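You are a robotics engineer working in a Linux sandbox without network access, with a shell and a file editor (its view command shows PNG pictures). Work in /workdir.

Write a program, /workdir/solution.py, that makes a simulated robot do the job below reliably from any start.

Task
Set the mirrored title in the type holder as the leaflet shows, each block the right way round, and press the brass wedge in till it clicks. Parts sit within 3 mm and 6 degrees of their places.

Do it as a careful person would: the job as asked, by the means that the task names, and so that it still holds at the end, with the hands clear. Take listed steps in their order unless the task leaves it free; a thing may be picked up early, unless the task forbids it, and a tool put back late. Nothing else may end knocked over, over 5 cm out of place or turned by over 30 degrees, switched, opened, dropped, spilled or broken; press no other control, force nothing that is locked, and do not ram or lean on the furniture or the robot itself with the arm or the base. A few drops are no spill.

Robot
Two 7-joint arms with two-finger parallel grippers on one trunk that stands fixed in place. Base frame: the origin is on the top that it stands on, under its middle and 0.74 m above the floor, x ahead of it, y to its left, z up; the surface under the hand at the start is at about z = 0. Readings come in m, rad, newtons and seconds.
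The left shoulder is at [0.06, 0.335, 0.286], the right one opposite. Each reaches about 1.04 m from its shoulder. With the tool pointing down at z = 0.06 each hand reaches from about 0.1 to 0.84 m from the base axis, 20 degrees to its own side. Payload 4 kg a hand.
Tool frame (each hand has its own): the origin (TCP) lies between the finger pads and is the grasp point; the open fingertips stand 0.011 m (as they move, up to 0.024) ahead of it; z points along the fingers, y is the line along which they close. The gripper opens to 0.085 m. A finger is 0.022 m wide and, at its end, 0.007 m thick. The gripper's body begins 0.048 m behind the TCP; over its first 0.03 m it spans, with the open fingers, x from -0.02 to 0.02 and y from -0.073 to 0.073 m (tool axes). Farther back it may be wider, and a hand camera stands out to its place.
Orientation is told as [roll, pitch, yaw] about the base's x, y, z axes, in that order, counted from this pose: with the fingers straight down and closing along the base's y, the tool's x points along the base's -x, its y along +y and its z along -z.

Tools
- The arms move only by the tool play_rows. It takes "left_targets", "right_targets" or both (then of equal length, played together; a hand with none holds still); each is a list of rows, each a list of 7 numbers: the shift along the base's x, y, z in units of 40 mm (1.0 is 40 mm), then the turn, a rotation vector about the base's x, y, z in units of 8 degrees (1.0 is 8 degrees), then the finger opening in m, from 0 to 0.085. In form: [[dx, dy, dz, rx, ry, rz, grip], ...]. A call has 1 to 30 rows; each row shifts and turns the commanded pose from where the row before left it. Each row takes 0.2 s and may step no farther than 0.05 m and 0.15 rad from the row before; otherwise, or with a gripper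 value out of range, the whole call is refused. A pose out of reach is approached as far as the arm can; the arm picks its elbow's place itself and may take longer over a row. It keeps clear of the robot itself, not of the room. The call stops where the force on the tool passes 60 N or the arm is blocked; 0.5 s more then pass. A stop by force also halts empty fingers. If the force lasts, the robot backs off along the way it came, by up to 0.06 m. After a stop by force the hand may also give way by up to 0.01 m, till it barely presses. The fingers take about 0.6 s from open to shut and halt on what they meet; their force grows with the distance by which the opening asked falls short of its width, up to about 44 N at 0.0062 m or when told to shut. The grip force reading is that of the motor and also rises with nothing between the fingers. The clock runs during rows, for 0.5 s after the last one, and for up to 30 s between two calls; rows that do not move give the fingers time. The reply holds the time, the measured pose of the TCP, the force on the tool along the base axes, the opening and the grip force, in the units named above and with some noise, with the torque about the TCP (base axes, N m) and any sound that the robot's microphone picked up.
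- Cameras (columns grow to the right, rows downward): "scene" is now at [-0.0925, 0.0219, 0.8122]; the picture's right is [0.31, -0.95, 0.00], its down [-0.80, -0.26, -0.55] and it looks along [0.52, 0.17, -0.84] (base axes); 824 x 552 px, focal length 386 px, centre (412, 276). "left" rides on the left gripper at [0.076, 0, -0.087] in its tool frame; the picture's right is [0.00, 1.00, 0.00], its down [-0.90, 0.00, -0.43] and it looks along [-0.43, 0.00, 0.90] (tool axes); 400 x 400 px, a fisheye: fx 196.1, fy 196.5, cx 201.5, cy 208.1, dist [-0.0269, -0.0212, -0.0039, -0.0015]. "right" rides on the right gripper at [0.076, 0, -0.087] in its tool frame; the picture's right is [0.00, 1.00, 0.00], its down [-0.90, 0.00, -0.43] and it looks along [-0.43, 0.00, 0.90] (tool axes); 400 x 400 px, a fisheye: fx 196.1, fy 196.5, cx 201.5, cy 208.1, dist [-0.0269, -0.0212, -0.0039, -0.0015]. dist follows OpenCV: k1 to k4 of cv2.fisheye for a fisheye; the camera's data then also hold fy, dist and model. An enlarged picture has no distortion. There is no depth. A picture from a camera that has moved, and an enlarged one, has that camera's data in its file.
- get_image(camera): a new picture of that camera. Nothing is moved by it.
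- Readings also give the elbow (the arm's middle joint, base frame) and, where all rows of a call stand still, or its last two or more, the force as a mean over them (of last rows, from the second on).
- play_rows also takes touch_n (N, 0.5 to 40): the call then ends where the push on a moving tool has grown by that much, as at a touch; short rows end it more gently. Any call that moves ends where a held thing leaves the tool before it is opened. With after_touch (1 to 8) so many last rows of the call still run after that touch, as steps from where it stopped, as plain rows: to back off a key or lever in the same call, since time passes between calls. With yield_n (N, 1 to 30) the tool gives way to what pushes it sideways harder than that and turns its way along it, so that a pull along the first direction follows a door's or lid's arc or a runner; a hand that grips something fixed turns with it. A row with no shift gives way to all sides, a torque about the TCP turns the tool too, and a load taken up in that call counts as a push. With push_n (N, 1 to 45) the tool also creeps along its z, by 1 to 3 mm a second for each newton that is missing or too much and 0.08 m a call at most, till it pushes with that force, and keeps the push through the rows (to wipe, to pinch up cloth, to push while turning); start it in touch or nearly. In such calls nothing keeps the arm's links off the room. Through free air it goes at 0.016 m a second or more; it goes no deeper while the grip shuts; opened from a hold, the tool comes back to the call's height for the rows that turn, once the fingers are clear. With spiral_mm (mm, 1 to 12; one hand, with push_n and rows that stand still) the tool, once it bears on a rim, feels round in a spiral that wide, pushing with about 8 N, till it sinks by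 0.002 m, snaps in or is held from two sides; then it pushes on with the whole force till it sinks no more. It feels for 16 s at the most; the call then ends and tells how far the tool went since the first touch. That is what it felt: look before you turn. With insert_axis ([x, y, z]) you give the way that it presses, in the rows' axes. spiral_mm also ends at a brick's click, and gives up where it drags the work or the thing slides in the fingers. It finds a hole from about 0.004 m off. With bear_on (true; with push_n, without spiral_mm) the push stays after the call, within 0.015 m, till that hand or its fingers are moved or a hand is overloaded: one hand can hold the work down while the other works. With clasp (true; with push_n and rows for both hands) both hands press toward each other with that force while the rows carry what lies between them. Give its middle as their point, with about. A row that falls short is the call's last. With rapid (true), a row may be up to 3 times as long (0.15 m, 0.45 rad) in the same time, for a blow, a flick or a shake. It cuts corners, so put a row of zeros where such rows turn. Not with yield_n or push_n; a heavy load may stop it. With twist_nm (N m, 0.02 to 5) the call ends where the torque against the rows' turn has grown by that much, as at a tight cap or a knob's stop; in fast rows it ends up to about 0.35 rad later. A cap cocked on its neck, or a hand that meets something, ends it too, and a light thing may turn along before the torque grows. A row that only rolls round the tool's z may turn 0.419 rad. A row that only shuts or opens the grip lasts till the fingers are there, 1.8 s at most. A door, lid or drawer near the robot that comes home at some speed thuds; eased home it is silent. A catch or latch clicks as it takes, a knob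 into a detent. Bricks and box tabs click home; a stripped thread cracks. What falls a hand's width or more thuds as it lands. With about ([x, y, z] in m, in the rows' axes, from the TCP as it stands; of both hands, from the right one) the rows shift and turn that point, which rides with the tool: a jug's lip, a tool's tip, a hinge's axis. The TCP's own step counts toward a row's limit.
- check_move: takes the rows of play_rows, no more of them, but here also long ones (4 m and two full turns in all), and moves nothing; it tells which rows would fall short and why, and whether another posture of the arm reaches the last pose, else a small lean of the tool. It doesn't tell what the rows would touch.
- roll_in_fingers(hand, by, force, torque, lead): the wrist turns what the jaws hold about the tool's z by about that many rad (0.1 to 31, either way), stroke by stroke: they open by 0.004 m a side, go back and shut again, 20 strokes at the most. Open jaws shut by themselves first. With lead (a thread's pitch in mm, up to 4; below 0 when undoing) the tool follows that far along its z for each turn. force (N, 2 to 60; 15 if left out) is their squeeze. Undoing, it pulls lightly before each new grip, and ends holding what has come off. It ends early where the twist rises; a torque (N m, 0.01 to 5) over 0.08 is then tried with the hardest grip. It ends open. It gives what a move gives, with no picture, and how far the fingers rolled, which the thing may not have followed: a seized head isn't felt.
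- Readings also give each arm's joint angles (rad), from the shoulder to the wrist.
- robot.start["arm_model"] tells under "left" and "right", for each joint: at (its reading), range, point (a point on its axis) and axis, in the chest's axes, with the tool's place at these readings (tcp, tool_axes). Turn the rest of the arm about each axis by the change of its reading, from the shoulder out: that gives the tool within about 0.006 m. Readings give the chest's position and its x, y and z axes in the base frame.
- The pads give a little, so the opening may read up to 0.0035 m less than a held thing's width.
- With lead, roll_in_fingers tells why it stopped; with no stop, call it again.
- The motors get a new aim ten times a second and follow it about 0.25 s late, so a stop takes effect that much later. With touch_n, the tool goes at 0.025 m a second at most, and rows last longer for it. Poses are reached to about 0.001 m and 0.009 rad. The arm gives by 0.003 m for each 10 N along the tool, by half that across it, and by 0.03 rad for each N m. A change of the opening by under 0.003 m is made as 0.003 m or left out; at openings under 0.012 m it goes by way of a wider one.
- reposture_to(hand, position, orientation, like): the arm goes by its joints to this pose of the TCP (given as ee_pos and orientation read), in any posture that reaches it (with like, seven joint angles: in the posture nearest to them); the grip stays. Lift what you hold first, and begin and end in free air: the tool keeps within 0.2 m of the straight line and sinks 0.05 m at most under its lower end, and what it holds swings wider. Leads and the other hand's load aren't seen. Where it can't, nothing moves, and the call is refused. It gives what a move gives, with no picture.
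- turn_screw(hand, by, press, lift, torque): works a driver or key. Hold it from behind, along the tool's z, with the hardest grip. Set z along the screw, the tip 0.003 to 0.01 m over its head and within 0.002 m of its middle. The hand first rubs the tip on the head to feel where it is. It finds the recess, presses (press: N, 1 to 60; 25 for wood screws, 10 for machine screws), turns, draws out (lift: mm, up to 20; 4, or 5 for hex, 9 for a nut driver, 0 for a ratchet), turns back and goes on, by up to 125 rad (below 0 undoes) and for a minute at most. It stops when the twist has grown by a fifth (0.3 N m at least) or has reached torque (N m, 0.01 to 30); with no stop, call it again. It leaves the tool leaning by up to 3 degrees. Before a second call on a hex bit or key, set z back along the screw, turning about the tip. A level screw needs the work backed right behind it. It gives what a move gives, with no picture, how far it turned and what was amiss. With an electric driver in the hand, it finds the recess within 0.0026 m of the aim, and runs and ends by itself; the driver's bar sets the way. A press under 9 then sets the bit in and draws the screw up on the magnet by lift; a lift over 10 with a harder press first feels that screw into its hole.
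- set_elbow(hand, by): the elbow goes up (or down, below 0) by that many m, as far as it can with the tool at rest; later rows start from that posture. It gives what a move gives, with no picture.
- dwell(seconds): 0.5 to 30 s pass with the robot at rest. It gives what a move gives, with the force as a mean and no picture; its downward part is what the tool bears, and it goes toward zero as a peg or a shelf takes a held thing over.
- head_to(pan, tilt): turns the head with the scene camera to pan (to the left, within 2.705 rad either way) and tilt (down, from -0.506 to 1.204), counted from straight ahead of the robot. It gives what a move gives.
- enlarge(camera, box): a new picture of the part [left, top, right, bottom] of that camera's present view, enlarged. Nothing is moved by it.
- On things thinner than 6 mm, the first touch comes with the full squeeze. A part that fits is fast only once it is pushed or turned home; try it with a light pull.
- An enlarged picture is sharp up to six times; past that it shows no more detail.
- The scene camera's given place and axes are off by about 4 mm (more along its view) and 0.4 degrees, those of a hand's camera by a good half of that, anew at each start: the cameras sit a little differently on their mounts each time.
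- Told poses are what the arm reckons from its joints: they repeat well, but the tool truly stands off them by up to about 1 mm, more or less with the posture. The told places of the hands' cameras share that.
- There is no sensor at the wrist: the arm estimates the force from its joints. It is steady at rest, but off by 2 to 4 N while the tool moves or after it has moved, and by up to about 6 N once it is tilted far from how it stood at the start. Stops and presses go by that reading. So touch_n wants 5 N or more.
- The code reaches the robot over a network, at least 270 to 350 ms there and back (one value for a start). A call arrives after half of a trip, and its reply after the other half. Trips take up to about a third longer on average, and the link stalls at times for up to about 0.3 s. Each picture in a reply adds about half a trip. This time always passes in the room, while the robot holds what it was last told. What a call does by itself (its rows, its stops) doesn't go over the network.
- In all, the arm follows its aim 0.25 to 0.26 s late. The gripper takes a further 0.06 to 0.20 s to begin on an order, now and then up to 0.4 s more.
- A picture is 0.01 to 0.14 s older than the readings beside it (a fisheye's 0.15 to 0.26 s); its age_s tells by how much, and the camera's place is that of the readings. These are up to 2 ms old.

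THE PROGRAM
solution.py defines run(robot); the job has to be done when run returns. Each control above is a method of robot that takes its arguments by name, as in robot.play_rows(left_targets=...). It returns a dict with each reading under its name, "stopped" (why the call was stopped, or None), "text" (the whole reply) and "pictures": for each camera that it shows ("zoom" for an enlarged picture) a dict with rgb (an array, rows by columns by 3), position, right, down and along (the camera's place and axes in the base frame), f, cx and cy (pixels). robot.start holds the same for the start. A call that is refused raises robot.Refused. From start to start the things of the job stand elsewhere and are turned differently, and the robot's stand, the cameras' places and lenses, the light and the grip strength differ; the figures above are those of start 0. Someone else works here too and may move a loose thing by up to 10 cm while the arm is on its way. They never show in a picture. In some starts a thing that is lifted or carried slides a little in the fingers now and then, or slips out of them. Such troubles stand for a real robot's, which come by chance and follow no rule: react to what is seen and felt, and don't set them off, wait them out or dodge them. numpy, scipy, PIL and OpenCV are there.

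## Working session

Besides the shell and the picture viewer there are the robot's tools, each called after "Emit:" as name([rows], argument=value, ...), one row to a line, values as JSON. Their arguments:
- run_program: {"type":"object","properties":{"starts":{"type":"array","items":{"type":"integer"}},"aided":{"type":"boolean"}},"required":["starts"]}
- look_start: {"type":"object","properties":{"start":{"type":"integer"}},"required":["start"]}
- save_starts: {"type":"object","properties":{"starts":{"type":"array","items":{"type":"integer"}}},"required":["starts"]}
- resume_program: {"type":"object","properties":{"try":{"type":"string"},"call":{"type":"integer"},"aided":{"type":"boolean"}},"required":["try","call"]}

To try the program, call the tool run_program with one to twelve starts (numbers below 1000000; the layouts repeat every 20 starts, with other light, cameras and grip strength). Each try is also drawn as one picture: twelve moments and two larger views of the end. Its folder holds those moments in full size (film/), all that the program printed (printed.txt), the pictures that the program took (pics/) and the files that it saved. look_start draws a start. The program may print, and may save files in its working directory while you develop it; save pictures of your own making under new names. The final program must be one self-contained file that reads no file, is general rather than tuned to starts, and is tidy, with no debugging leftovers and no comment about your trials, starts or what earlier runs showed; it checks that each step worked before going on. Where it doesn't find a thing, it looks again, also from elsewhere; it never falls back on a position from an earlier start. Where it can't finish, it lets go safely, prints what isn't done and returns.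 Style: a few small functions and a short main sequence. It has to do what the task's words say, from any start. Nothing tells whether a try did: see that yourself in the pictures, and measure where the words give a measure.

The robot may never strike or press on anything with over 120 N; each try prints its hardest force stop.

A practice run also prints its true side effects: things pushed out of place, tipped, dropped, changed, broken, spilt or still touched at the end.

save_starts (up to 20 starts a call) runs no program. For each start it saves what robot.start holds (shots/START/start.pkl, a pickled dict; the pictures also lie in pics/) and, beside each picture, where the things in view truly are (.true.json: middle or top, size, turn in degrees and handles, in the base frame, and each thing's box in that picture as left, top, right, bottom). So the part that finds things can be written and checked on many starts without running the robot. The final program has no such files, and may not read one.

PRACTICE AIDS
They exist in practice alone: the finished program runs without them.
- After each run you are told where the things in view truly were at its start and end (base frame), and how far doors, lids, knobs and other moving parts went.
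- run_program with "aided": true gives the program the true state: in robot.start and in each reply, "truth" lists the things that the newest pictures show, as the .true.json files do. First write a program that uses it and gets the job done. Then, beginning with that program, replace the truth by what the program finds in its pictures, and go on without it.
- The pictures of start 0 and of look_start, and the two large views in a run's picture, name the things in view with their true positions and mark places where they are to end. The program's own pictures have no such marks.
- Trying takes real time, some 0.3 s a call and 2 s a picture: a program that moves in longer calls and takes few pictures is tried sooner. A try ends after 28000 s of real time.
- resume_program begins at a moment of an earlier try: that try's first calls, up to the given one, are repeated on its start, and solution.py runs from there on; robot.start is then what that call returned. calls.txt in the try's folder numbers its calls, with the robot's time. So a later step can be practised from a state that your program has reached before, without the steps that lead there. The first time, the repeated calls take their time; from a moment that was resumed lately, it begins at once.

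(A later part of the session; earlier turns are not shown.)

```bash
cd /workdir && cat build.sh && cat src/a_model.py src/b_see.py
```

```text
#!/bin/bash
cd /workdir; cat src/[a-e]_*.py > lib.py
"""Set the mirrored title in the type holder and lock it with the brass wedge.

Lengths are in mm and angles in degrees; poses are 4 x 4 matrices. A part's frame has its origin
in the middle of its foot, x along its width and y toward the top of its letter. The holder's frame
lies on the bench under its middle, x along the rows toward the wedge, y toward the leaflet.
"""
from collections import namedtuple
from functools import lru_cache
from itertools import islice, product

import cv2
import numpy as np
from numpy.linalg import inv, norm
from scipy.spatial.transform import Rotation

# ---------------------------------------------------------------- the things of the job

Part = namedtuple("Part", "name pose")


def arc(x, y, rx, ry, first, last):
    angles = np.radians(np.linspace(first, last, 30))
    return list(zip(x + rx * np.cos(angles), y + ry * np.sin(angles)))


# The middle lines of the raised, mirrored letters.
STROKES = {
    "Y": [[(-7.7, 10.9), (0, -1.1), (7.7, 10.9)], [(0, -1.1), (0, -10.9)]],
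    "B": [[(7.2, .65), *arc(.3, 5.8, 6.05, 5.1, 270, 90), (7.2, 10.9), (7.2, -10.9),
           *arc(-.7, -5.1, 6.5, 5.8, 270, 90), (7.2, .65)]],
    "A": [[(-8.7, -10.9), (0, 10.9), (8.7, -10.9)], [(-6, -4.6), (6, -4.6)]],
    "heart": [[(0, -3.1), *arc(3.55, 2.85, 1.6, 1.6, -45, 150), (0, 0),
               *arc(-3.55, 2.85, 1.6, 1.6, 30, 225), (0, -3.1)]],
    "L": [[(5.2, 10.9), (5.2, -10.9), (-5.2, -10.9)]],
    "R": [[(6.7, -.9), *arc(-.2, 5, 5.8, 5.9, 270, 90), (6.7, 10.9), (6.7, -10.9)], [(.6, -.9), (-6.7, -10.9)]],
    "I": [[(0, 10.9), (0, -10.9)]],
    "G": [[*arc(0, 0, 8.2, 10.9, 132, -172), (-1.4, -1.5)]],
}
WIDTHS = {"Y": 23, "B": 22, "A": 25, "heart": 17, "L": 18, "R": 21, "I": 12, "G": 24}
SIZE = {**{name: (width, 30, 23) for name, width in WIDTHS.items()},
        "wedge": (84, 11.3, 21), "holder": (160, 116, 18)}
EITHER_WAY = ("I", "wedge")        # these look the same after half a turn
BODY, STROKE = 20, 4.2             # height of a block under its letter, width of a stroke
FLOOR, RAIL = 8, 18                # heights of the holder's channels and rails
LEFT_WALL, WEDGE_AT = -52.7, 46.1  # along the holder's x
BOARD = 6                          # height of the board's felt
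LEAFLET_AT = 175                   # the bench is free up to here along the holder's y

# The title as the leaflet shows it from above: the rows' y, and their blocks from left to right.
TITLE = ((27.45, ("Y", "B", "A", "B")), (-27.45, ("heart", "L", "R", "I", "G")))


class Trouble(Exception):
    """A step did not work out."""


# ---------------------------------------------------------------- geometry

def pose(x=0., y=0., z=0., yaw=0., pitch=0., roll=0.):
    result = np.eye(4)
    result[:3, :3] = Rotation.from_euler("xyz", [roll, pitch, yaw], degrees=True).as_matrix()
    result[:3, 3] = x, y, z
    return result


def apply(frame, points):
    return np.asarray(points) @ frame[:3, :3].T + frame[:3, 3]


def yaw_of(frame):
    return np.degrees(np.arctan2(frame[1, 0], frame[0, 0]))


def turn_between(a, b):
    """The rotation vector, in base axes, that takes pose a to pose b."""
    return Rotation.from_matrix(b[:3, :3] @ a[:3, :3].T).as_rotvec(degrees=True)


def distance(a, b):
    return norm(a[:3, 3] - b[:3, 3])


def raised(frame, by):
    return pose(z=by) @ frame


def blend(a, b, share):
    """The pose that lies this share of the way from a to b."""
    result = a + share * (b - a)
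    result[:3, :3] = Rotation.from_rotvec(share * turn_between(a, b), degrees=True).as_matrix() @ a[:3, :3]
    return result


def upright(frame):
    """A pose with its lean taken out."""
    yaw = np.arctan2(frame[1, 0] - frame[0, 1], frame[0, 0] + frame[1, 1])
    return pose(*frame[:3, 3], np.degrees(yaw))


def slots():
    """The places of the blocks and of the wedge in the holder's frame, in the leaflet's order."""
    for y, row in TITLE:
        x = LEFT_WALL
        for name in row:
            yield Part(name, pose(x + WIDTHS[name] / 2, y, FLOOR))
            x += WIDTHS[name]

    yield Part("wedge", pose(WEDGE_AT, 0, FLOOR, 90))

# ---------------------------------------------------------------- seeing

# Colour contrasts, as weights of log red, green and blue.
LIGHT, INK, WOOD, BRASS, FELT = np.float32([[1 / 3] * 3, [1, -2, 1], [1, 0, -1], [0, 1, -1], [-1, 1, 0]])
WIDE = 12, 8, 6, 4, 2, 1, .8       # narrowing reaches of the search for the holder's edges


def camera_pose(picture):
    result = np.eye(4)
    result[:3, :3] = np.transpose([picture["right"], picture["down"], picture["along"]])
    result[:3, 3] = 1000 * np.asarray(picture["position"])
    return result


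class View:
    """A picture without distortion; fix corrects the told pose of its camera."""

    def __init__(self, picture, fix=np.eye(4)):
        self.pose = camera_pose(picture) @ fix
        self.focal, self.centre = picture["f"], np.array([picture["cx"], picture["cy"]])
        self.rgb = cv2.GaussianBlur(np.float32(picture["rgb"]), (0, 0), .7)

    def pixels(self, frame, points):
        seen = apply(inv(self.pose) @ frame, points)
        return self.centre + self.focal * seen[..., :2] / np.maximum(seen[..., 2:], 1)

    def shows(self, pixels):
        return ((pixels > 2) & (pixels < np.array(self.rgb.shape[1::-1]) - 3)).all(-1)

    def colours(self, pixels):
        return cv2.remap(self.rgb, np.float32(pixels), None, cv2.INTER_LINEAR, borderMode=cv2.BORDER_REPLICATE)

    def flat(self, plane, half, step=1):
        """The log colours on a square of a plane (rows along its y), and which of them are in the picture."""
        x, y = np.meshgrid(*[np.arange(-half, half + step / 2, step / 2)] * 2)
        pixels = self.pixels(plane, np.dstack([x, y, 0 * x]))
        colours = cv2.GaussianBlur(self.colours(pixels), (3, 3), 0)[::2, ::2]
        return np.log(colours + 8), self.shows(pixels)[::2, ::2]


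@lru_cache(None)
def letter_mask(name, grown=0.):
    """A letter's face on a square of 40 mm, 10 pixels to the mm."""
    canvas = np.ones((401, 401), np.uint8)
    cv2.polylines(canvas, [np.int32(np.round(200 + 10 * np.array(line))) for line in STROKES[name]], False, 0)
    return cv2.distanceTransform(canvas, cv2.DIST_L2, 0) <= 10 * (STROKE / 2 + grown)


@lru_cache(None)
def letter_outline(name):
    """Points round a letter and their outward normals."""
    contours = cv2.findContours(np.uint8(letter_mask(name)), cv2.RETR_LIST, cv2.CHAIN_APPROX_NONE)[0]
    x, y = np.vstack([contour[::10, 0] for contour in contours]).T
    slope_y, slope_x = np.gradient(cv2.GaussianBlur(np.float32(letter_mask(name)), (0, 0), 3))
    normals = -np.c_[slope_x[y, x], slope_y[y, x]]
    return (np.c_[x, y] - 200) / 10, normals / norm(normals, axis=1, keepdims=True)


def rectangle(half_x, half_y, count=18, corner=1.5):
    """Points round a rectangle, count to a side, and their outward normals."""
    xs, ys = (np.linspace(corner - half, half - corner, count) for half in (half_x, half_y))
    samples = [(x, side * half_y, 0, side) for side in (-1, 1) for x in xs]
    samples += [(side * half_x, y, side, 0) for side in (-1, 1) for y in ys]
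    return np.hsplit(np.array(samples), 2)


def edge(points, normals, z, contrast):
    """Samples of a level edge: x, y, z, the normal, and a contrast that falls along the normal."""
    return np.c_[points, z + 0 * points[:, 0], normals, 0 * points[:, 0], np.tile(contrast, (len(points), 1))]


def facing(points, normals, eye):
    return ((eye[:2] - points) * normals).sum(1)


def creased(outline, eye):
    """Where the side under a top edge shows."""
    return facing(*outline, eye) > .15 * eye[2]


def silhouette(outline, low, high, contrast, eye):
    return edge(*outline, np.where(facing(*outline, eye) > 0, low, high), contrast)


def face_edges(name, eye):
    """The edges of a block's letter, or of the wedge's top, that show from eye, a point in the part's frame."""
    width, length, height = SIZE[name]
    if name != "wedge":
        return silhouette(letter_outline(name), BODY, height, INK, eye)
    top = rectangle(width / 2, length / 2)
    return np.where(creased(top, eye)[:, None], edge(*top, height, LIGHT), edge(*top, height, BRASS + LIGHT / 2))


def part_edges(name, eye):
    if name == "wedge":
        return face_edges(name, eye)
    box = rectangle(SIZE[name][0] / 2, SIZE[name][1] / 2)
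    return np.vstack([face_edges(name, eye), silhouette(box, 0, BODY, WOOD, eye), edge(*box, BODY, LIGHT)[creased(box, eye)]])


def held_edges(name, eye):
    """A part's edges without the ends of a block, which the pads cover."""
    samples = part_edges(name, eye)
    return samples[abs(samples[:, 1]) < 14.5]


def middle_rail_edges(first, last, eye):
    points = np.array([(x, y) for x in np.arange(first, last, 2) for y in (-10.5, 10.5)])
    normals = np.sign(points) * [0, 1]
    return edge(points, normals, RAIL, LIGHT)[facing(points, normals, eye) > -.4 * eye[2]]


def holder_edges(eye):
    """The outline of the holder's plate and the upper edges of its rails' bevels."""
    plate, (rim, outward) = rectangle(79.8, 57.8, 30, 6), rectangle(54.4, 44.45, 30, 4)
    overhang = facing(*plate, eye)
    return np.vstack([edge(*plate, 6.9, -LIGHT)[(overhang < 0) & (overhang * abs(plate[1][:, 1]) > -.35 * eye[2])],
                      edge(rim, -outward, RAIL, LIGHT)[facing(rim, -outward, eye) > -.4 * eye[2]],
                      middle_rail_edges(-50, 37, eye)])


def trace_edges(view, edges, frame, reach):
    """Look for each edge sample within reach of where frame puts it.

    Returns the samples, their normals in the picture, the pixels found, and which of them are real edges.
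    """
    points, outward, contrast = np.hsplit(edges(apply(inv(frame), view.pose[:3, 3])), 3)
    at = view.pixels(frame, points)
    along = view.pixels(frame, points + .1 * np.cross(outward, [0, 0, 1])) - at
    along /= norm(along, axis=1, keepdims=True)
    across = along[:, ::-1] * [1, -1]
    across *= np.sign(((view.pixels(frame, points + .1 * outward) - at) * across).sum(1, keepdims=True))
    span = np.ceil(max(2, reach * view.focal / distance(frame, view.pose))) + 1
    steps = np.arange(-span, span + .1, .25)
    lines = at[:, None] + steps[:, None] * across[:, None]
    profile = np.mean([view.colours(lines + shift * along[:, None]) for shift in (-2, -1, 0, 1, 2)], axis=0)
    before, after = profile[:, :-8], profile[:, 8:]
    fall = (np.log((before + 8) / (after + 8)) * contrast[:, None]).sum(2)
    best = (np.maximum(fall, 0) * norm(before - after, axis=2)).argmax(1)
    real = (fall[np.arange(len(best)), best] > .07) & (best > 0) & (best < fall.shape[1] - 1) & view.shows(at)
    return points, across, at + steps[best + 4, None] * across, real


def support(view, edges, frame):
    """The share of the model's edges that the picture shows where frame puts them."""
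    points, across, found, real = trace_edges(view, edges, frame, .8)
    slack = max(1, .35 * view.focal / distance(frame, view.pose))
    return np.mean(real & (abs(((view.pixels(frame, points) - found) * across).sum(1)) < slack))


def fit(views, edges, frames, spread, reaches):
    """The parameters, about 0 within spread, for which frames(parameters) lays the edges on the views."""
    spread = np.array(spread, float)
    values = np.zeros(len(spread))
    for reach in reaches:
        traces = [trace_edges(view, edges, frame, reach) for view, frame in zip(views, frames(values))]

        def misses(trial):
            return np.concatenate([((view.pixels(frame, points) - found) * across).sum(1)[real] for view, frame,
                                   (points, across, found, real) in zip(views, frames(trial * spread), traces)])

        scaled = values / spread
        slopes = np.transpose([(misses(scaled + step) - misses(scaled)) / .01 for step in .01 * np.eye(len(spread))])
        for _ in range(8):
            miss = misses(scaled)
            typical = max(.4, reach / 2, 1.5 * np.median(abs(miss))) if len(miss) else 1
            weighted = slopes.T / (1 + (miss / typical) ** 2) / (3 * typical) ** 2
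            scaled -= np.linalg.solve(weighted @ slopes + np.eye(len(spread)), weighted @ miss + scaled)
        values = scaled * spread
    return values


def refine(view, part, spread, model=part_edges):
    """The support for a part fitted to a view, and that part. Spread: x, y, z, yaw, pitch and roll about its top."""
    def edges(eye):
        return model(part.name, eye)

    def frames(values):
        return [part.pose @ pose(z=BODY) @ pose(*values) @ pose(z=-BODY)]

    fitted, = frames(fit([view], edges, frames, spread, (12, 8, 4) * (part.name == "wedge") + (2.5, 1.5, 1, .6)))
    return support(view, edges, fitted), Part(part.name, fitted)


def turned(image, yaw):
    middle = (len(image) - 1) / 2
    return cv2.warpAffine(image, cv2.getRotationMatrix2D((middle, middle), -yaw, 1), image.shape)


def likeliest_first(guesses):
    return [guess for _, guess in sorted(guesses, key=lambda pair: -pair[0])]


@lru_cache(None)
def template(name, yaw):
    """Rewards colour on a letter, or on the wedge, and punishes it close around; 1 pixel to the mm."""
    if name == "wedge":
        x, y = abs(np.mgrid[-55:56, -55:56][::-1])
        core, rest = (x < 41) & (y < 6), (x < 53) & (y < 18) & ((x > 46) | (y > 12))
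        return turned(np.float32(core / core.sum() - rest / rest.sum()), yaw)
    x, y = abs(np.mgrid[-200:201, -200:201][::-1]) / 10
    core, rest = letter_mask(name, -.7), (x < WIDTHS[name] / 2) & (y < 15) & ~letter_mask(name, 1.5)
    kernel = cv2.blur(np.float32(100 * (core / core.sum() - 1.5 * rest / rest.sum())), (10, 10))
    return turned(kernel, yaw)[::10, ::10].copy()


def spot_parts(view, plane, half):
    """Rough guesses at the parts that the patches of ink or brass over a square of a plane belong to."""
    for names, height, contrast, level, reach in ((WIDTHS, 21, INK, .24, 8), (["wedge"], 11, BRASS, .6, 30)):
        colours, shown = view.flat(plane @ pose(z=height), half + 45)
        colour = np.float32(shown * np.clip(1.2 * (colours @ contrast / level - 1) + .5, 0, 1))
        _, _, stats, middles = cv2.connectedComponentsWithStats(np.uint8(colour > .5))
        for area, middle in zip(stats[1:, cv2.CC_STAT_AREA], middles[1:]):
            if area < 40 or max(abs(middle - half - 45)) > half:
                continue
            guesses = []
            for name in names:
                patch = cv2.getRectSubPix(colour, (len(template(name, 0)) + 2 * reach,) * 2, tuple(middle))
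                for yaws in [range(0, 180, 5)] if name in EITHER_WAY else [range(0, 180, 10), range(180, 360, 10)]:
                    scores = np.array([cv2.matchTemplate(patch, template(name, yaw), cv2.TM_CCORR) for yaw in yaws])
                    turn, row, column = np.unravel_index(scores.argmax(), scores.shape)
                    x, y = middle + (column, row) - reach - half - 45
                    guesses.append((scores.max(), Part(name, plane @ pose(x, y, 0, yaws[turn]))))
            yield from likeliest_first(guess for guess in guesses if guess[0] > .35)[:3]


def find_parts(view, plane, half, expected=()):
    """The upright parts on a square of a plane whose edges bear them out."""
    fits = [refine(view, guess, (4, 4, 4, 8, .5, .5)) for guess in (*spot_parts(view, plane, half), *expected)]
    found = []
    for part in likeliest_first(fit for fit in fits if fit[0] > .7):
        if all(distance(part.pose, other.pose) > 10 for other in found):
            found.append(part)
    return found


def spot_holders(view):
    """Rough poses of dark, even plates of the holder's size on the bench, the likeliest first; either end may be +x."""
    plane, half, step = pose(350, 100), 450, 3
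    colours, shown = view.flat(raised(plane, 12), half, step)
    light = colours @ LIGHT
    x, y = abs(np.mgrid[-120:121:step, -120:121:step][::-1])
    plate, margin = (x < 79) & (y < 57), (x < 96) & (y < 74) & ((x > 83) | (y > 61))
    kernels = (turned(np.float32(margin / margin.sum() - plate / plate.sum()), yaw) for yaw in range(0, 180, 3))
    scores = np.array([cv2.filter2D(light, -1, kernel - kernel.mean()) for kernel in kernels])
    best = scores.max(0) * cv2.erode(np.uint8(shown), np.ones((41, 41)))
    guesses = []
    for row, column in np.argwhere((best > .2) & (best == cv2.dilate(best, np.ones((21, 21))))):
        guess = plane @ pose(step * column - half, step * row - half, 0, 3 * scores[:, row, column].argmax())
        unevenness = np.std(view.flat(raised(guess, 12), 45, step)[0] @ LIGHT)
        guesses.append((best[row, column] - 2 * unevenness, guess))
    return likeliest_first(guesses)[:3]


def fit_holder(view, guess):
    """The holder's pose near a rough guess, or None."""
    holder = guess @ pose(*fit([view], holder_edges, lambda values: [guess @ pose(*values)], (10, 10, 8, 3, .3, .3), WIDE))
    ends = [holder, holder @ pose(yaw=180)]
    joined = [support(view, lambda eye: middle_rail_edges(-52, -41, eye), end) for end in ends]
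    holder = ends[np.argmax(joined)]
    return holder if max(joined) > min(joined) + .25 and support(view, holder_edges, holder) > .45 else None


def calibrate(views, holder, spread):
    """The holder's pose, free within spread, and the correction of a camera's mount that fit its views of it."""
    def frames(values):
        return [view.pose @ inv(view.pose @ pose(*values[6:])) @ holder @ pose(*values[:6]) for view in views]

    values = fit(views, holder_edges, frames, (*spread, 5, 5, 8, .4, .4, .4), WIDE)
    if np.mean([support(view, holder_edges, frame) for view, frame in zip(views, frames(values))]) < .45:
        raise Trouble("the holder does not show clearly")
    return holder @ pose(*values[:6]), pose(*values[6:])


def blank_spots(view, plane, half, radius):
    """Places on a square of a plane with nothing but even colour round them, the nearest to its middle first."""
    colours, shown = view.flat(plane, half, 2)
    disc = cv2.getStructuringElement(cv2.MORPH_ELLIPSE, (radius + 1, radius + 1))
    steps = cv2.morphologyEx(cv2.blur(colours, (2, 2)), cv2.MORPH_GRADIENT, np.ones((3, 3))).max(2)
    blank = cv2.erode(np.uint8(shown & (steps < .1)), disc, borderValue=0)
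    return [plane @ pose(x, y) for y, x in sorted(10 * np.argwhere(blank[::5, ::5]) - half, key=norm)]
```

```bash
cd /workdir && cat src/c_arm.py src/d_plan.py
```

```text
# ---------------------------------------------------------------- the robot
# A hand's frame has its origin between the fingertips, z back along the fingers, y along their
# closing; its camera is on the -x side.

TCP = pose(z=24)
WRIST = pose(z=333.5)
REACH = 255, 715                   # least and greatest distance from shoulder to wrist
TRAVEL = 53                        # fingertip height at which a held part clears all others
PARKED = {"left": (75, 280), "right": (30, 480)}    # bearing from the shoulder, and height


def above(hand, height=TRAVEL):
    """A pose raised to at least this height."""
    return raised(hand, max(0, height - hand[2, 3]))


Load = namedtuple("Load", "width taken_at")


class Camera:
    def __init__(self, robot, name, picture, carrier=lambda: np.eye(4)):
        self.robot, self.name, self.lens, self.carrier = robot, name, picture, carrier
        self.mount = inv(carrier()) @ camera_pose(picture)
        self.fix = np.eye(4)

    def look(self, frame, half):
        """An enlarged view of what lies within half of a frame's origin."""
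        seen = (inv(self.carrier() @ self.mount) @ frame)[:3, 3]
        off_axis = max(norm(seen[:2]), 1e-6)
        spread = np.arctan2(off_axis, seen[2]) if "dist" in self.lens else off_axis / max(seen[2], 1)
        middle = [self.lens["cx"], self.lens["cy"]] + self.lens["f"] * spread * seen[:2] / off_axis
        size, margin = self.lens["rgb"].shape[1::-1], self.lens["f"] * half / norm(seen)
        low, high = np.clip([middle - margin, middle + margin], 0, size)
        if min(high - low) < 10:
            raise Trouble(f"the {self.name} camera cannot see the place")
        reply = self.robot.enlarge(camera=self.name, box=[int(value) for value in (*low, *high)])
        return View(reply["pictures"]["zoom"], self.fix)


class Arm:
    def __init__(self, robot, side):
        self.robot, self.side = robot, side
        self.shoulder = np.array([60, 330 if side == "left" else -330, 286])
        self.note(robot.start)
        self.aim, self.opening = self.hand, self.gap
        self.parked, self.load, self.holder = False, None, None
        self.camera = Camera(robot, side, robot.start["pictures"][side], lambda: self.hand)

    def note(self, reply):
        roll, pitch, yaw = np.degrees(reply[f"{self.side}_orientation"])
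        self.hand = pose(*1000 * np.array(reply[f"{self.side}_ee_pos"]), yaw, pitch, roll) @ inv(TCP)
        self.gap = 1000 * reply[f"{self.side}_opening"]

    def to_wrist(self, hand):
        return (hand @ WRIST)[:3, 3] - self.shoulder

    def bearing(self, hand):
        x, y, _ = self.to_wrist(hand)
        return np.degrees(np.arctan2(y, x))

    def twist(self, hand):
        """The hand's turn against the arm, 0 to 360; the last joint cannot pass through 0."""
        return (yaw_of(upright(hand)) - self.bearing(hand)) % 360

    def reaches(self, hand):
        return REACH[0] < norm(self.to_wrist(hand)) < REACH[1] and 25 < self.twist(hand) < 335

    def path(self, start, goal, step=30, turn=7.5):
        """Poses on a straight way, bent round the shoulder where it would come too near."""
        spin = self.twist(goal) + self.bearing(goal) - self.twist(start) - self.bearing(start)
        leans = np.array([turn_between(upright(end), end) for end in (start, goal)])
        swing = abs(self.bearing(goal) - self.bearing(start))
        count = max(1, distance(start, goal) / step, (max(abs(spin), 2 * swing) + norm(leans[1] - leans[0])) / turn)
        poses = []
        for share in np.linspace(0, 1, int(np.ceil(count)) + 1)[1:]:
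            hand = pose(yaw=yaw_of(upright(start)) + share * spin)
            hand[:3, :3] = Rotation.from_rotvec([1 - share, share] @ leans, degrees=True).as_matrix() @ hand[:3, :3]
            hand[:3, 3] = (1 - share) * start[:3, 3] + share * goal[:3, 3]
            wrist = self.to_wrist(hand)
            nearest = np.sqrt(max(0, (REACH[0] - 5) ** 2 - wrist[2] ** 2))
            hand[:2, 3] += wrist[:2] * max(0, nearest / norm(wrist[:2]) - 1)
            poses.append(hand)
        return poses

    def rows(self, poses):
        tcps = [hand @ TCP for hand in [self.aim] + poses]
        return [[*map(float, (b - a)[:3, 3] / 40), *map(float, turn_between(a, b) / 8), self.opening / 1000]
                for a, b in zip(tcps, tcps[1:])]

    def can_pass(self, *goals):
        """Whether the robot finds the way through these poses in reach and clear of itself."""
        poses = []
        for start, goal in zip((self.aim,) + goals, goals):
            poses += self.path(start, goal, 200, 60)
        return "fall short" not in self.robot.check_move(**{f"{self.side}_targets": self.rows(poses)})["text"]

    def play(self, poses, **options):
        """Go through poses and return the reply; the commanded pose is kept track of in aim."""
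        self.parked = False
        for first in range(0, len(poses), 30):
            piece = poses[first:first + 30]
            reply = self.robot.play_rows(**{f"{self.side}_targets": self.rows(piece)}, **options)
            self.note(reply)
            if reply["stopped"] or distance(self.hand, piece[-1]) > 5:
                self.aim = self.hand
                break
            self.aim = piece[-1]
        return reply

    def move(self, *goals):
        """Go through free air and come to rest."""
        poses = [hand for start, goal in zip((self.aim,) + goals, goals) for hand in self.path(start, goal)]
        reply = self.play(poses + 2 * poses[-1:])
        if reply["stopped"] or distance(self.hand, goals[-1]) > 5:
            raise Trouble(f"the {self.side} hand did not get there: {reply['stopped']}")
        self.aim = blend(self.aim, self.hand, .3)

    def travel(self, goal):
        """Rise clear of the parts, then go to a pose."""
        self.move(above(self.aim), goal)

    def feel(self, goal, force=6, step=2):
        """Go straight toward a pose till the hand meets something; returns the reply."""
        start = self.aim
        reply = self.play(self.path(start, goal, step), touch_n=force)
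        way = (goal - start)[:3, 3]
        if reply["stopped"]:
            self.aim = blend(start, goal, (self.hand - start)[:3, 3] @ way / (way @ way))
        return reply

    def set_opening(self, opening):
        self.opening = opening
        self.play([self.aim] * 4)

    def slide(self, by):
        goal = pose(*by) @ self.aim
        self.play(self.path(self.aim, goal, 1) + [goal])

    def holds(self):
        return self.load is not None and abs(self.gap - self.load.width + 1) < 3

    def release(self):
        self.set_opening(self.load.width + 7)
        self.load = None
        self.move(above(self.aim))

    def put_down(self, hand):
        """Carry the load to above a pose, lower it till it stands and let go."""
        self.travel(above(hand))
        self.feel(raised(hand, -8), step=3)
        self.release()

    def let_go(self):
        """Put a load back where it was taken, and rise clear of the parts."""
        self.move(above(self.aim))
        if self.holds():
            self.put_down(self.load.taken_at)
        self.load = None

    def lookout(self, place, height=140):
        """The upright pose in reach that is nearest to above a place, with the camera on the far side."""
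        hand = pose(*place[:2, 3], height)
        radius = np.clip(norm(self.to_wrist(hand)[:2]), 270, 660)
        return pose(*self.shoulder[:2], height, self.bearing(hand)) @ pose(radius, yaw=180)

    def measure_holder(self, rough):
        """Look at the holder with the hand turned three ways; that also shows how its camera sits."""
        self.opening = 85
        for back in range(0, 250, 40):
            hands = [self.lookout(rough, 95 + back / 2) @ pose(back, yaw=yaw) for yaw in (0, 80, -80)]
            if self.can_pass(*hands):
                break
        else:
            raise Trouble(f"the {self.side} hand cannot come near the holder")
        views = []
        for hand in hands:
            self.travel(hand)
            views.append(self.camera.look(raised(rough, 12), 95))
        self.holder, self.camera.fix = calibrate(views, rough, (8, 8, .3, 2, .1, .1))
        print(self.side, back, np.round(self.holder[:3, 3], 1), round(yaw_of(self.holder), 2), np.round(self.camera.fix[:3, 3], 1))

    def park(self):
        """Take the hand out of the other's way and out of the head's view, with the elbow up."""
        bearing, height = PARKED[self.side]
        goal = pose(*self.shoulder[:2], height, bearing) @ pose(x=290, yaw=180)
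        if not self.parked:
            self.travel(goal)
        self.parked = True

    def straighten(self):
        """Park by the joints, from any posture."""
        bearing, height = PARKED[self.side]
        goal = pose(*self.shoulder[:2], height, bearing) @ pose(x=290, yaw=180) @ TCP
        like = np.radians([bearing if self.side == "right" else -bearing, 0, 0, 95, 0, 85, 0])
        self.note(self.robot.reposture_to(hand=self.side, position=list(goal[:3, 3] / 1000),
                                          orientation=[0, 0, np.radians(yaw_of(goal))], like=list(like)))
        self.aim, self.parked = self.hand, True


# ---------------------------------------------------------------- choosing grips
# A grip is the pose of the hand in the frame of the part that it holds.

Move = namedtuple("Move", "arm part grip target")
GRIP_HEIGHT = 12.5                 # of the fingertips over a part's foot, so that they stay above the rails


def setting_grips(name):
    """Upright grips on a block's ends that leave the side toward its left neighbour free."""
    return [pose(max(0, 12 - SIZE[name][0] / 2), 0, GRIP_HEIGHT, yaw) for yaw in (180, 0)]


def shifting_grips(name):
    yaws = (180, 0) if name == "wedge" else (180, 0, 90, 270)
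    return [pose(0, 0, GRIP_HEIGHT, yaw, lean) for lean in (0, -12, 12, -24, 24, -32, 32) for yaw in yaws]


def ways_round(part):
    return [part, Part(part.name, part.pose @ pose(yaw=180))] if part.name in EITHER_WAY else [part]


def span(name, grip):
    """A part's size along the closing of the fingers."""
    return abs(grip[:3, 1]) @ SIZE[name]


def hand_points(opening):
    """Points on the fingers, the gripper's body and its camera."""
    fingers = product(np.arange(-11, 12, 2), (opening / 2, opening / 2 + 3.5, opening / 2 + 7), (0, 4, 8, 14, 22))
    body = product((-20, 0, 20), (opening / 2 + 25,), (35, 72))
    camera = product((-105, -80, -55), (0, 25, 45), (85,))
    points = np.array([*fingers, *body, *camera])
    return np.vstack([points, points * [1, -1, 1]])


def gap_to(part, points):
    half = np.array(SIZE[part.name]) / 2
    return norm(np.maximum(abs(apply(inv(part.pose), points) - [0, 0, half[2]]) - half, 0), axis=1).min()


def safe_opening(name, grip, hand, others, holder):
    """The opening that leaves the most room to the part and to the things around it, or None if it is too tight."""
    near = [part for part in (*others, Part("holder", holder)) if distance(part.pose, hand) < 200]
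    rooms = {}
    for extra in (14, 11, 8, 5):
        points = apply(hand, hand_points(span(name, grip) + extra))
        _, y, z = apply(inv(holder), points).T
        rooms[extra] = min(extra / 2, min(LEAFLET_AT + .7 * z - y), *(gap_to(part, points) for part in near))
    extra = max(rooms, key=rooms.get)
    return span(name, grip) + extra if rooms[extra] > 1.3 else None
```

```bash
cd /workdir && cat src/e_job.py; cat dbg.py sheet.py; ls runs
```

```text
# ---------------------------------------------------------------- the bench

class Bench:
    """The robot at its bench, with what it knows of the holder and the parts."""

    def __init__(self, robot):
        self.robot = robot
        self.arms = [Arm(robot, "right"), Arm(robot, "left")]
        self.head = self.holder = None
        self.loose, self.seated = [], []

    def park(self, but=None):
        for arm in self.arms:
            if arm is not but:
                arm.park()

    def find_holder(self):
        for arm in self.arms:
            arm.straighten()
        for pan in (.45, 0, .9, -.45):
            self.robot.head_to(pan=pan, tilt=1.05)
            picture = self.robot.get_image(camera="scene")["pictures"]["scene"]
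            self.head = Camera(self.robot, "scene", picture)
            for guess in spot_holders(View(picture)):
                view = self.head.look(guess, 110)
                holder = fit_holder(view, guess)
                if holder is not None:
                    holder = holder @ pose(z=-holder[2, 3])
                    for arm in self.arms[::-1]:
                        self.park(but=arm)
                        arm.measure_holder(upright(holder))
                    self.holder = self.arms[0].holder
                    self.head.fix = calibrate([view], self.holder, [.05] * 6)[1]
                    return
        raise Trouble("the holder was not found")

    def see(self, camera, place, half):
        """Look at a square of the bench, remember the loose parts on it and return them."""
        plane = pose(*place[:2, 3], 3, yaw_of(self.holder))
        expected = [part for part in self.loose if distance(part.pose, plane) < half]
        found = [part for part in find_parts(camera.look(raised(plane, 12), 1.1 * half), plane, half, expected)
                 if (inv(self.holder) @ part.pose)[1, 3] < LEAFLET_AT
                 and all(distance(part.pose, other.pose) > 8 for other in self.seated)]
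        self.loose = found + [part for part in self.loose if all(distance(part.pose, new.pose) > 12 for new in found)]
        return found

    def forget(self, part):
        self.loose = self.others_than(part, self.loose)

    @staticmethod
    def others_than(part, parts):
        return [other for other in parts if distance(other.pose, part.pose) > 1]

    def search(self):
        """Look over the bench, first with the head, then with the hands, pausing after each look."""
        yield
        self.park()
        for x, y in product((-220, -440, 0), (50, -190)):
            self.see(self.head, self.holder @ pose(x, y), 135)
        yield
        hidden = pose(140, 480)
        places = [self.holder @ pose(x, y) for x, y in product(range(-520, 100, 140), (-300, -170, -40, 90))]
        for place in sorted(places, key=lambda place: distance(place, hidden)):
            for arm in sorted(self.arms, key=lambda arm: arm.parked):
                hand = arm.lookout(place)
                if distance(hand, raised(place, hand[2, 3])) < 150:
                    self.park(but=arm)
                    if arm.can_pass(hand):
                        arm.opening = 85
                        arm.travel(hand)
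                        self.see(arm.camera, place, 100)
                        yield
                        break

    def find(self, name):
        """The loose parts of this name."""
        for _ in self.search():
            parts = [part for part in self.loose if part.name == name]
            if parts:
                return parts
        raise Trouble(f"no loose {name} was found")

    def opening_for(self, part, grip):
        others = self.others_than(part, self.loose + self.seated)
        return safe_opening(part.name, grip, part.pose @ grip, others, self.holder)

    def moves(self, arm, part, grips, targets):
        """The ways in which an arm has the reach and the room to carry a part to one of the targets."""
        for grip, turned_part in product(grips, ways_round(part)):
            hand = turned_part.pose @ grip
            if arm.reaches(hand) and arm.reaches(above(hand)) and self.opening_for(turned_part, grip):
                yield from (Move(arm, turned_part, grip, target) for target in targets
                            if arm.reaches(target @ grip) and arm.reaches(above(target @ grip)))

    def setting_moves(self, part, slot):
        for arm in self.arms:
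            yield from self.moves(arm, part, setting_grips(part.name), [arm.holder @ slot.pose])

    def shifting_moves(self, part, slot):
        """Moves to a free spot from which the part can be set."""
        self.park()
        plane = self.holder @ pose(-140, -20, 3)
        spots = blank_spots(self.head.look(plane, 190), plane, 170, 56 if part.name == "wedge" else 36)
        targets = [spot @ pose(yaw=yaw) for spot in spots[:60:6] for yaw in range(0, 360, 45)]
        targets = [target for target in targets if any(self.setting_moves(Part(part.name, target), slot))]
        for grip, arm in product(shifting_grips(part.name), self.arms):
            free = [target for target in targets if self.opening_for(Part(part.name, target), grip)]
            yield from islice(self.moves(arm, part, [grip], free), 0, 12, 4)

    def first_possible(self, moves):
        for move in moves:
            take, put = move.part.pose @ move.grip, move.target @ move.grip
            self.park(but=move.arm)
            if move.arm.can_pass(above(take), take, above(take), above(put), put):
                return move
        return None


# ---------------------------------------------------------------- handling

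def take(bench, move):
    """Look at a part from close by, grip it and lift it."""
    arm, part, grip, _ = move
    arm.opening = span(part.name, grip) + 14
    arm.travel(above(part.pose @ grip))
    seen = [turned_part for found in bench.see(arm.camera, part.pose, 60) for turned_part in ways_round(found)
            if found.name == part.name and distance(found.pose, part.pose) < 12
            and norm(turn_between(turned_part.pose, part.pose)) < 15]
    if not seen:
        bench.forget(part)
        raise Trouble(f"{part.name} is no longer where it was")
    part = Part(part.name, upright(seen[0].pose))
    hand, opening = part.pose @ grip, bench.opening_for(part, grip)
    if not opening:
        raise Trouble(f"there is no room for the fingers round {part.name}")
    bench.forget(part)
    arm.opening = opening
    arm.move(raised(hand, 18))
    arm.feel(hand, force=8, step=3)
    if distance(arm.hand, hand) > 3:
        raise Trouble(f"the fingers met something above {part.name}")
    arm.set_opening(span(part.name, grip) - 7)
    arm.load = Load(span(part.name, grip), hand)
    arm.move(above(hand))
    if not arm.holds():
        raise Trouble(f"{part.name} is not in the fingers")


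def measure_grip(arm, name, grip):
    """The grip as the hand's camera shows it."""
    held = Part(name, arm.hand @ inv(grip))
    view = arm.camera.look(raised(held.pose, 15), 55 if name == "wedge" else 30)
    score, held = refine(view, held, (3, 1, 3, .5, 6, .5), held_edges)
    seen = inv(held.pose) @ arm.hand
    print("   grip", name, round(score, 2), np.round(seen[:3, 3] - grip[:3, 3], 1), np.round(turn_between(grip, seen), 1))
    if not arm.holds() or score < .5 or distance(seen, grip) > 5 or norm(turn_between(seen, grip)) > 8:
        raise Trouble(f"{name} has slid in the fingers")
    return seen


def insert(arm, slot, grip):
    """Lower the held part into its slot, push a block up to its left neighbour, and let go."""
    is_block = slot.name != "wedge"
    lead = 1.5 * is_block
    for x, y in ((0, 0), (1, 0), (0, .9), (0, -.9)):
        arm.travel(above(arm.holder @ pose(lead + x, y) @ slot.pose @ grip))
        grip = measure_grip(arm, slot.name, grip)
        hand = arm.holder @ pose(lead + x, y) @ slot.pose @ grip
        arm.move(raised(hand, 24))
        arm.feel(raised(hand, -3))
        print("   down", np.round((inv(arm.holder) @ arm.hand - inv(arm.holder) @ hand)[:3, 3], 1))
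        if arm.hand[2, 3] - hand[2, 3] < (2.5 if is_block else 4):
            break
    else:
        raise Trouble(f"{slot.name} does not go into its slot")
    if is_block:
        arm.slide(arm.holder[:3, 0] * -(lead + x + .7))
    arm.release()


def is_seated(view, holder, slot):
    score, part = refine(view, Part(slot.name, holder @ slot.pose), (2, 2, 2, 3, 1, 1), face_edges)
    off = inv(holder @ slot.pose) @ part.pose
    print("   seated", slot.name, round(score, 2), np.round(off[:3, 3], 1), np.round(turn_between(np.eye(4), off), 1))
    return score > .5 and norm(off[:2, 3]) < 2.5 and abs(off[2, 3]) < 4 and norm(turn_between(np.eye(4), off)) < 5


def set_part(bench, slot):
    """Bring a part into its slot, by way of a free spot where it cannot be gripped for that as it lies."""
    for _ in range(8):
        parts = bench.find(slot.name)
        try:
            move = bench.first_possible(move for part in parts for move in bench.setting_moves(part, slot))
            if move:
                print(slot.name, move.arm.side, round(yaw_of(move.grip)))
                take(bench, move)
                insert(move.arm, slot, move.grip)
                if is_seated(move.arm.camera.look(raised(move.target, BODY), 55), move.arm.holder, slot):
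                    bench.seated.append(Part(slot.name, move.target))
                    return
                raise Trouble(f"{slot.name} does not sit right")
            move = bench.first_possible(bench.shifting_moves(parts[0], slot))
            if not move:
                raise Trouble(f"{slot.name} cannot be gripped")
            print("shift", slot.name, move.arm.side, np.round(move.grip[:3, :3], 1).tolist(), move.target[:3, 3])
            take(bench, move)
            move.arm.put_down(move.target @ move.grip)
            bench.see(move.arm.camera, move.target, 60)
        except Trouble as trouble:
            print(f"{trouble}; trying again")
            for arm in bench.arms:
                arm.let_go()
    raise Trouble(f"{slot.name} could not be set")


def over_holder(bench, x, height):
    """Bring a hand upright over the holder's middle line, closing along the rows; returns its arm."""
    for arm, yaw in product(bench.arms, (90, -90)):
        hand = arm.holder @ pose(x, 0, height, yaw)
        if arm.reaches(hand):
            bench.park(but=arm)
            if arm.can_pass(hand, arm.holder @ pose(x, 0, 25, yaw)):
                arm.travel(hand)
                return arm
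    raise Trouble("no hand reaches the holder")


def unseated(bench, wanted):
    """The slots that a look over the holder does not show rightly filled."""
    arm = over_holder(bench, 0, 75)
    arm.set_opening(85)
    view = arm.camera.look(arm.holder @ pose(z=28), 65)
    return [slot for slot in wanted if not is_seated(view, arm.holder, slot)]


def press_wedge(bench):
    """Press on the wedge's middle with the shut fingers till it clicks."""
    for force in (30, 40):
        arm = over_holder(bench, WEDGE_AT, TRAVEL)
        arm.set_opening(0)
        arm.move(raised(arm.aim, 37 - TRAVEL))
        reply = arm.feel(raised(arm.aim, -18), force, step=1)
        print("press", arm.hand[2, 3], reply["text"][-100:])
        arm.move(above(arm.aim))
        if any(sound in reply["text"] for sound in ("snap", "click")):
            return
    raise Trouble("the wedge did not click")


def run(robot):
    bench = Bench(robot)
    *blocks, wedge = slots()
    try:
        bench.find_holder()
        for slot in blocks:
            set_part(bench, slot)
        if unseated(bench, blocks):
            raise Trouble("not all blocks sit right")
        set_part(bench, wedge)
        press_wedge(bench)
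        if unseated(bench, [*blocks, wedge]):
            raise Trouble("not all parts sit right")
        print("done")
    except Trouble as trouble:
        print(f"Not finished: {trouble}")
    bench.park()
import glob, json, numpy as np, cv2, util
from lib import *
import lib
from sheet import sheet
np.set_printoptions(suppress=True,precision=2,linewidth=200)
NAMES=['Y','B','A','B','heart','L','R','I','G']
def truth(start):
    t=json.load(open(f'/workdir/shots/{start%20}/pics/000_scene.true.json'))['things']
    return parts_of(t)
def parts_of(t):
    out=[]; W={v:k for k,v in WIDTHS.items()}
    for x in t:
        if x['name']=='type block': out.append(Part(W[round(x['size'][0]*1000)],pose(x['centre'][0]*1000,x['centre'][1]*1000,x['foot_top_z'][0]*1000,x['yaw'])))
        if x['name']=='locking wedge': out.append(Part('wedge',pose(x['centre'][0]*1000,x['centre'][1]*1000,x['foot_top_z'][0]*1000,x['yaw']+90)))
    return out
def six(f):
    e=Rotation.from_matrix(f[:3,:3]).as_euler('xyz',degrees=True)
    return np.r_[f[:3,3],e[::-1]]
def overlay(view,edges,frame,img=None,k=2,reach=.8):
    if img is None: img=cv2.resize(np.uint8(np.clip(view.rgb*1.3,0,255)),None,fx=k,fy=k,interpolation=cv2.INTER_CUBIC)
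    pts,across,found,real=trace_edges(view,edges,frame,reach)
    px=view.pixels(frame,pts)
    slack = max(1, .35 * view.focal / distance(frame, view.pose))
    ok=real&(abs(((px-found)*across).sum(1))<slack)
    for p,o in zip(px,ok):
        cv2.circle(img,tuple(np.int32(np.round(((p+.5)*k-.5)*16))),16,(0,255,0) if o else (255,0,0),-1,cv2.LINE_AA,4)
    return img
def zooms(run):
    return [util.load(f) for f in sorted(glob.glob(f'/workdir/runs/{run}/pics/*zoom.png'))]
import numpy as np, cv2
def sheet(imgs,path,cols=5,size=None):
    imgs=[np.uint8(np.clip(i,0,255)) for i in imgs]
    if size: imgs=[cv2.resize(i,size,interpolation=cv2.INTER_AREA) for i in imgs]
    h=max(i.shape[0] for i in imgs); w=max(i.shape[1] for i in imgs)
    rows=(len(imgs)+cols-1)//cols
    out=np.zeros((rows*h,cols*w,3),np.uint8)
    for k,i in enumerate(imgs):
        if i.ndim==2: i=np.dstack([i]*3)
        out[k//cols*h:k//cols*h+i.shape[0],k%cols*w:k%cols*w+i.shape[1]]=i
    cv2.imwrite(path,out[:,:,::-1])
002_start12
004_start0
005_start0
006_start12
007_start12
007_start14
007_start15
007_start2
007_start5
007_start8
008_start5
```

View /workdir/start0/pics/000_scene.png

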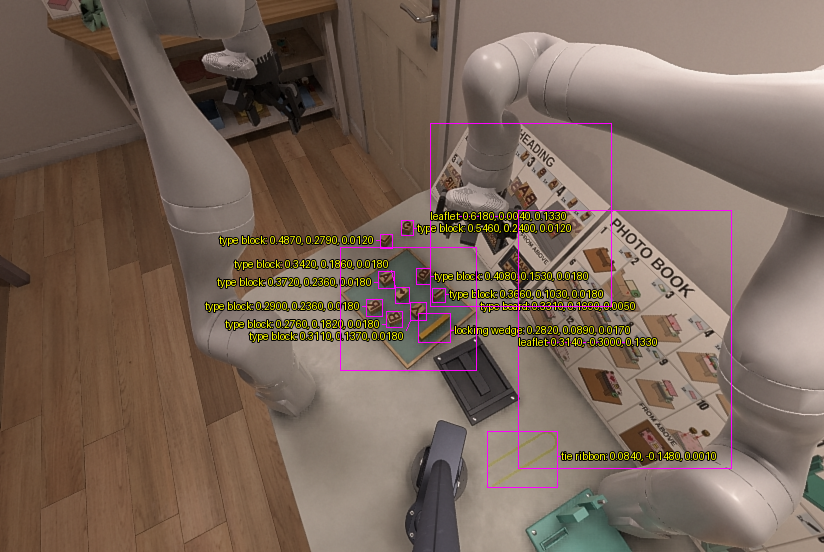

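```bash
cd /workdir && ls runs/008_start5 runs/008_start5/pics; cat runs/008_start5/printed.txt; cat runs/008_start5/calls.txt; cat util.py
```

```text
runs/008_start5:
calls.txt
film
film.png
pics
printed.txt
solution.py

runs/008_start5/pics:
000_left.json
000_left.png
000_right.json
000_right.png
000_scene.json
000_scene.png
006_scene.json
006_scene.png
007_zoom.json
007_zoom.png
Not finished: the left hand cannot come near the holder
1 7.7 s reposture_to
2 15.1 s reposture_to
3 16.6 s head_to
4 16.9 s get_image
5 17.9 s enlarge
6 18.5 s check_move
7 18.8 s check_move
8 19.1 s check_move
9 19.5 s check_move
10 19.8 s check_move
11 20.1 s check_move
12 20.5 s check_move
import numpy as np, json, cv2, pickle
def load(path):
    c=json.load(open(path.replace('.png','.json')))
    c={k:(np.array(v) if isinstance(v,list) else v) for k,v in c.items()}
    c['rgb']=cv2.imread(path)[:,:,::-1].copy()
    return c
def ray(c,u,v):
    return c['along']+c['right']*(u-c['cx'])/c['f']+c['down']*(v-c['cy'])/c['f']
def hit(c,u,v,z):
    d=ray(c,u,v); return c['position']+d*(z-c['position'][2])/d[2]
def proj(c,P):
    d=np.asarray(P)-c['position']; z=d@c['along']
    return np.stack([c['cx']+c['f']*(d@c['right'])/z,c['cy']+c['f']*(d@c['down'])/z],-1)
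def top(c,x0,x1,y0,y1,z,res):
    xs=np.arange(x1,x0,-res); ys=np.arange(y1,y0,-res)
    X,Y=np.meshgrid(xs,ys,indexing='ij')
    uv=proj(c,np.stack([X,Y,np.full_like(X,z)],-1)).astype('f4')
    return cv2.remap(c['rgb'],uv[...,0],uv[...,1],cv2.INTER_LINEAR)
def save(p,rgb): cv2.imwrite(p,np.ascontiguousarray(rgb[:,:,::-1]) if rgb.ndim==3 else rgb)
```

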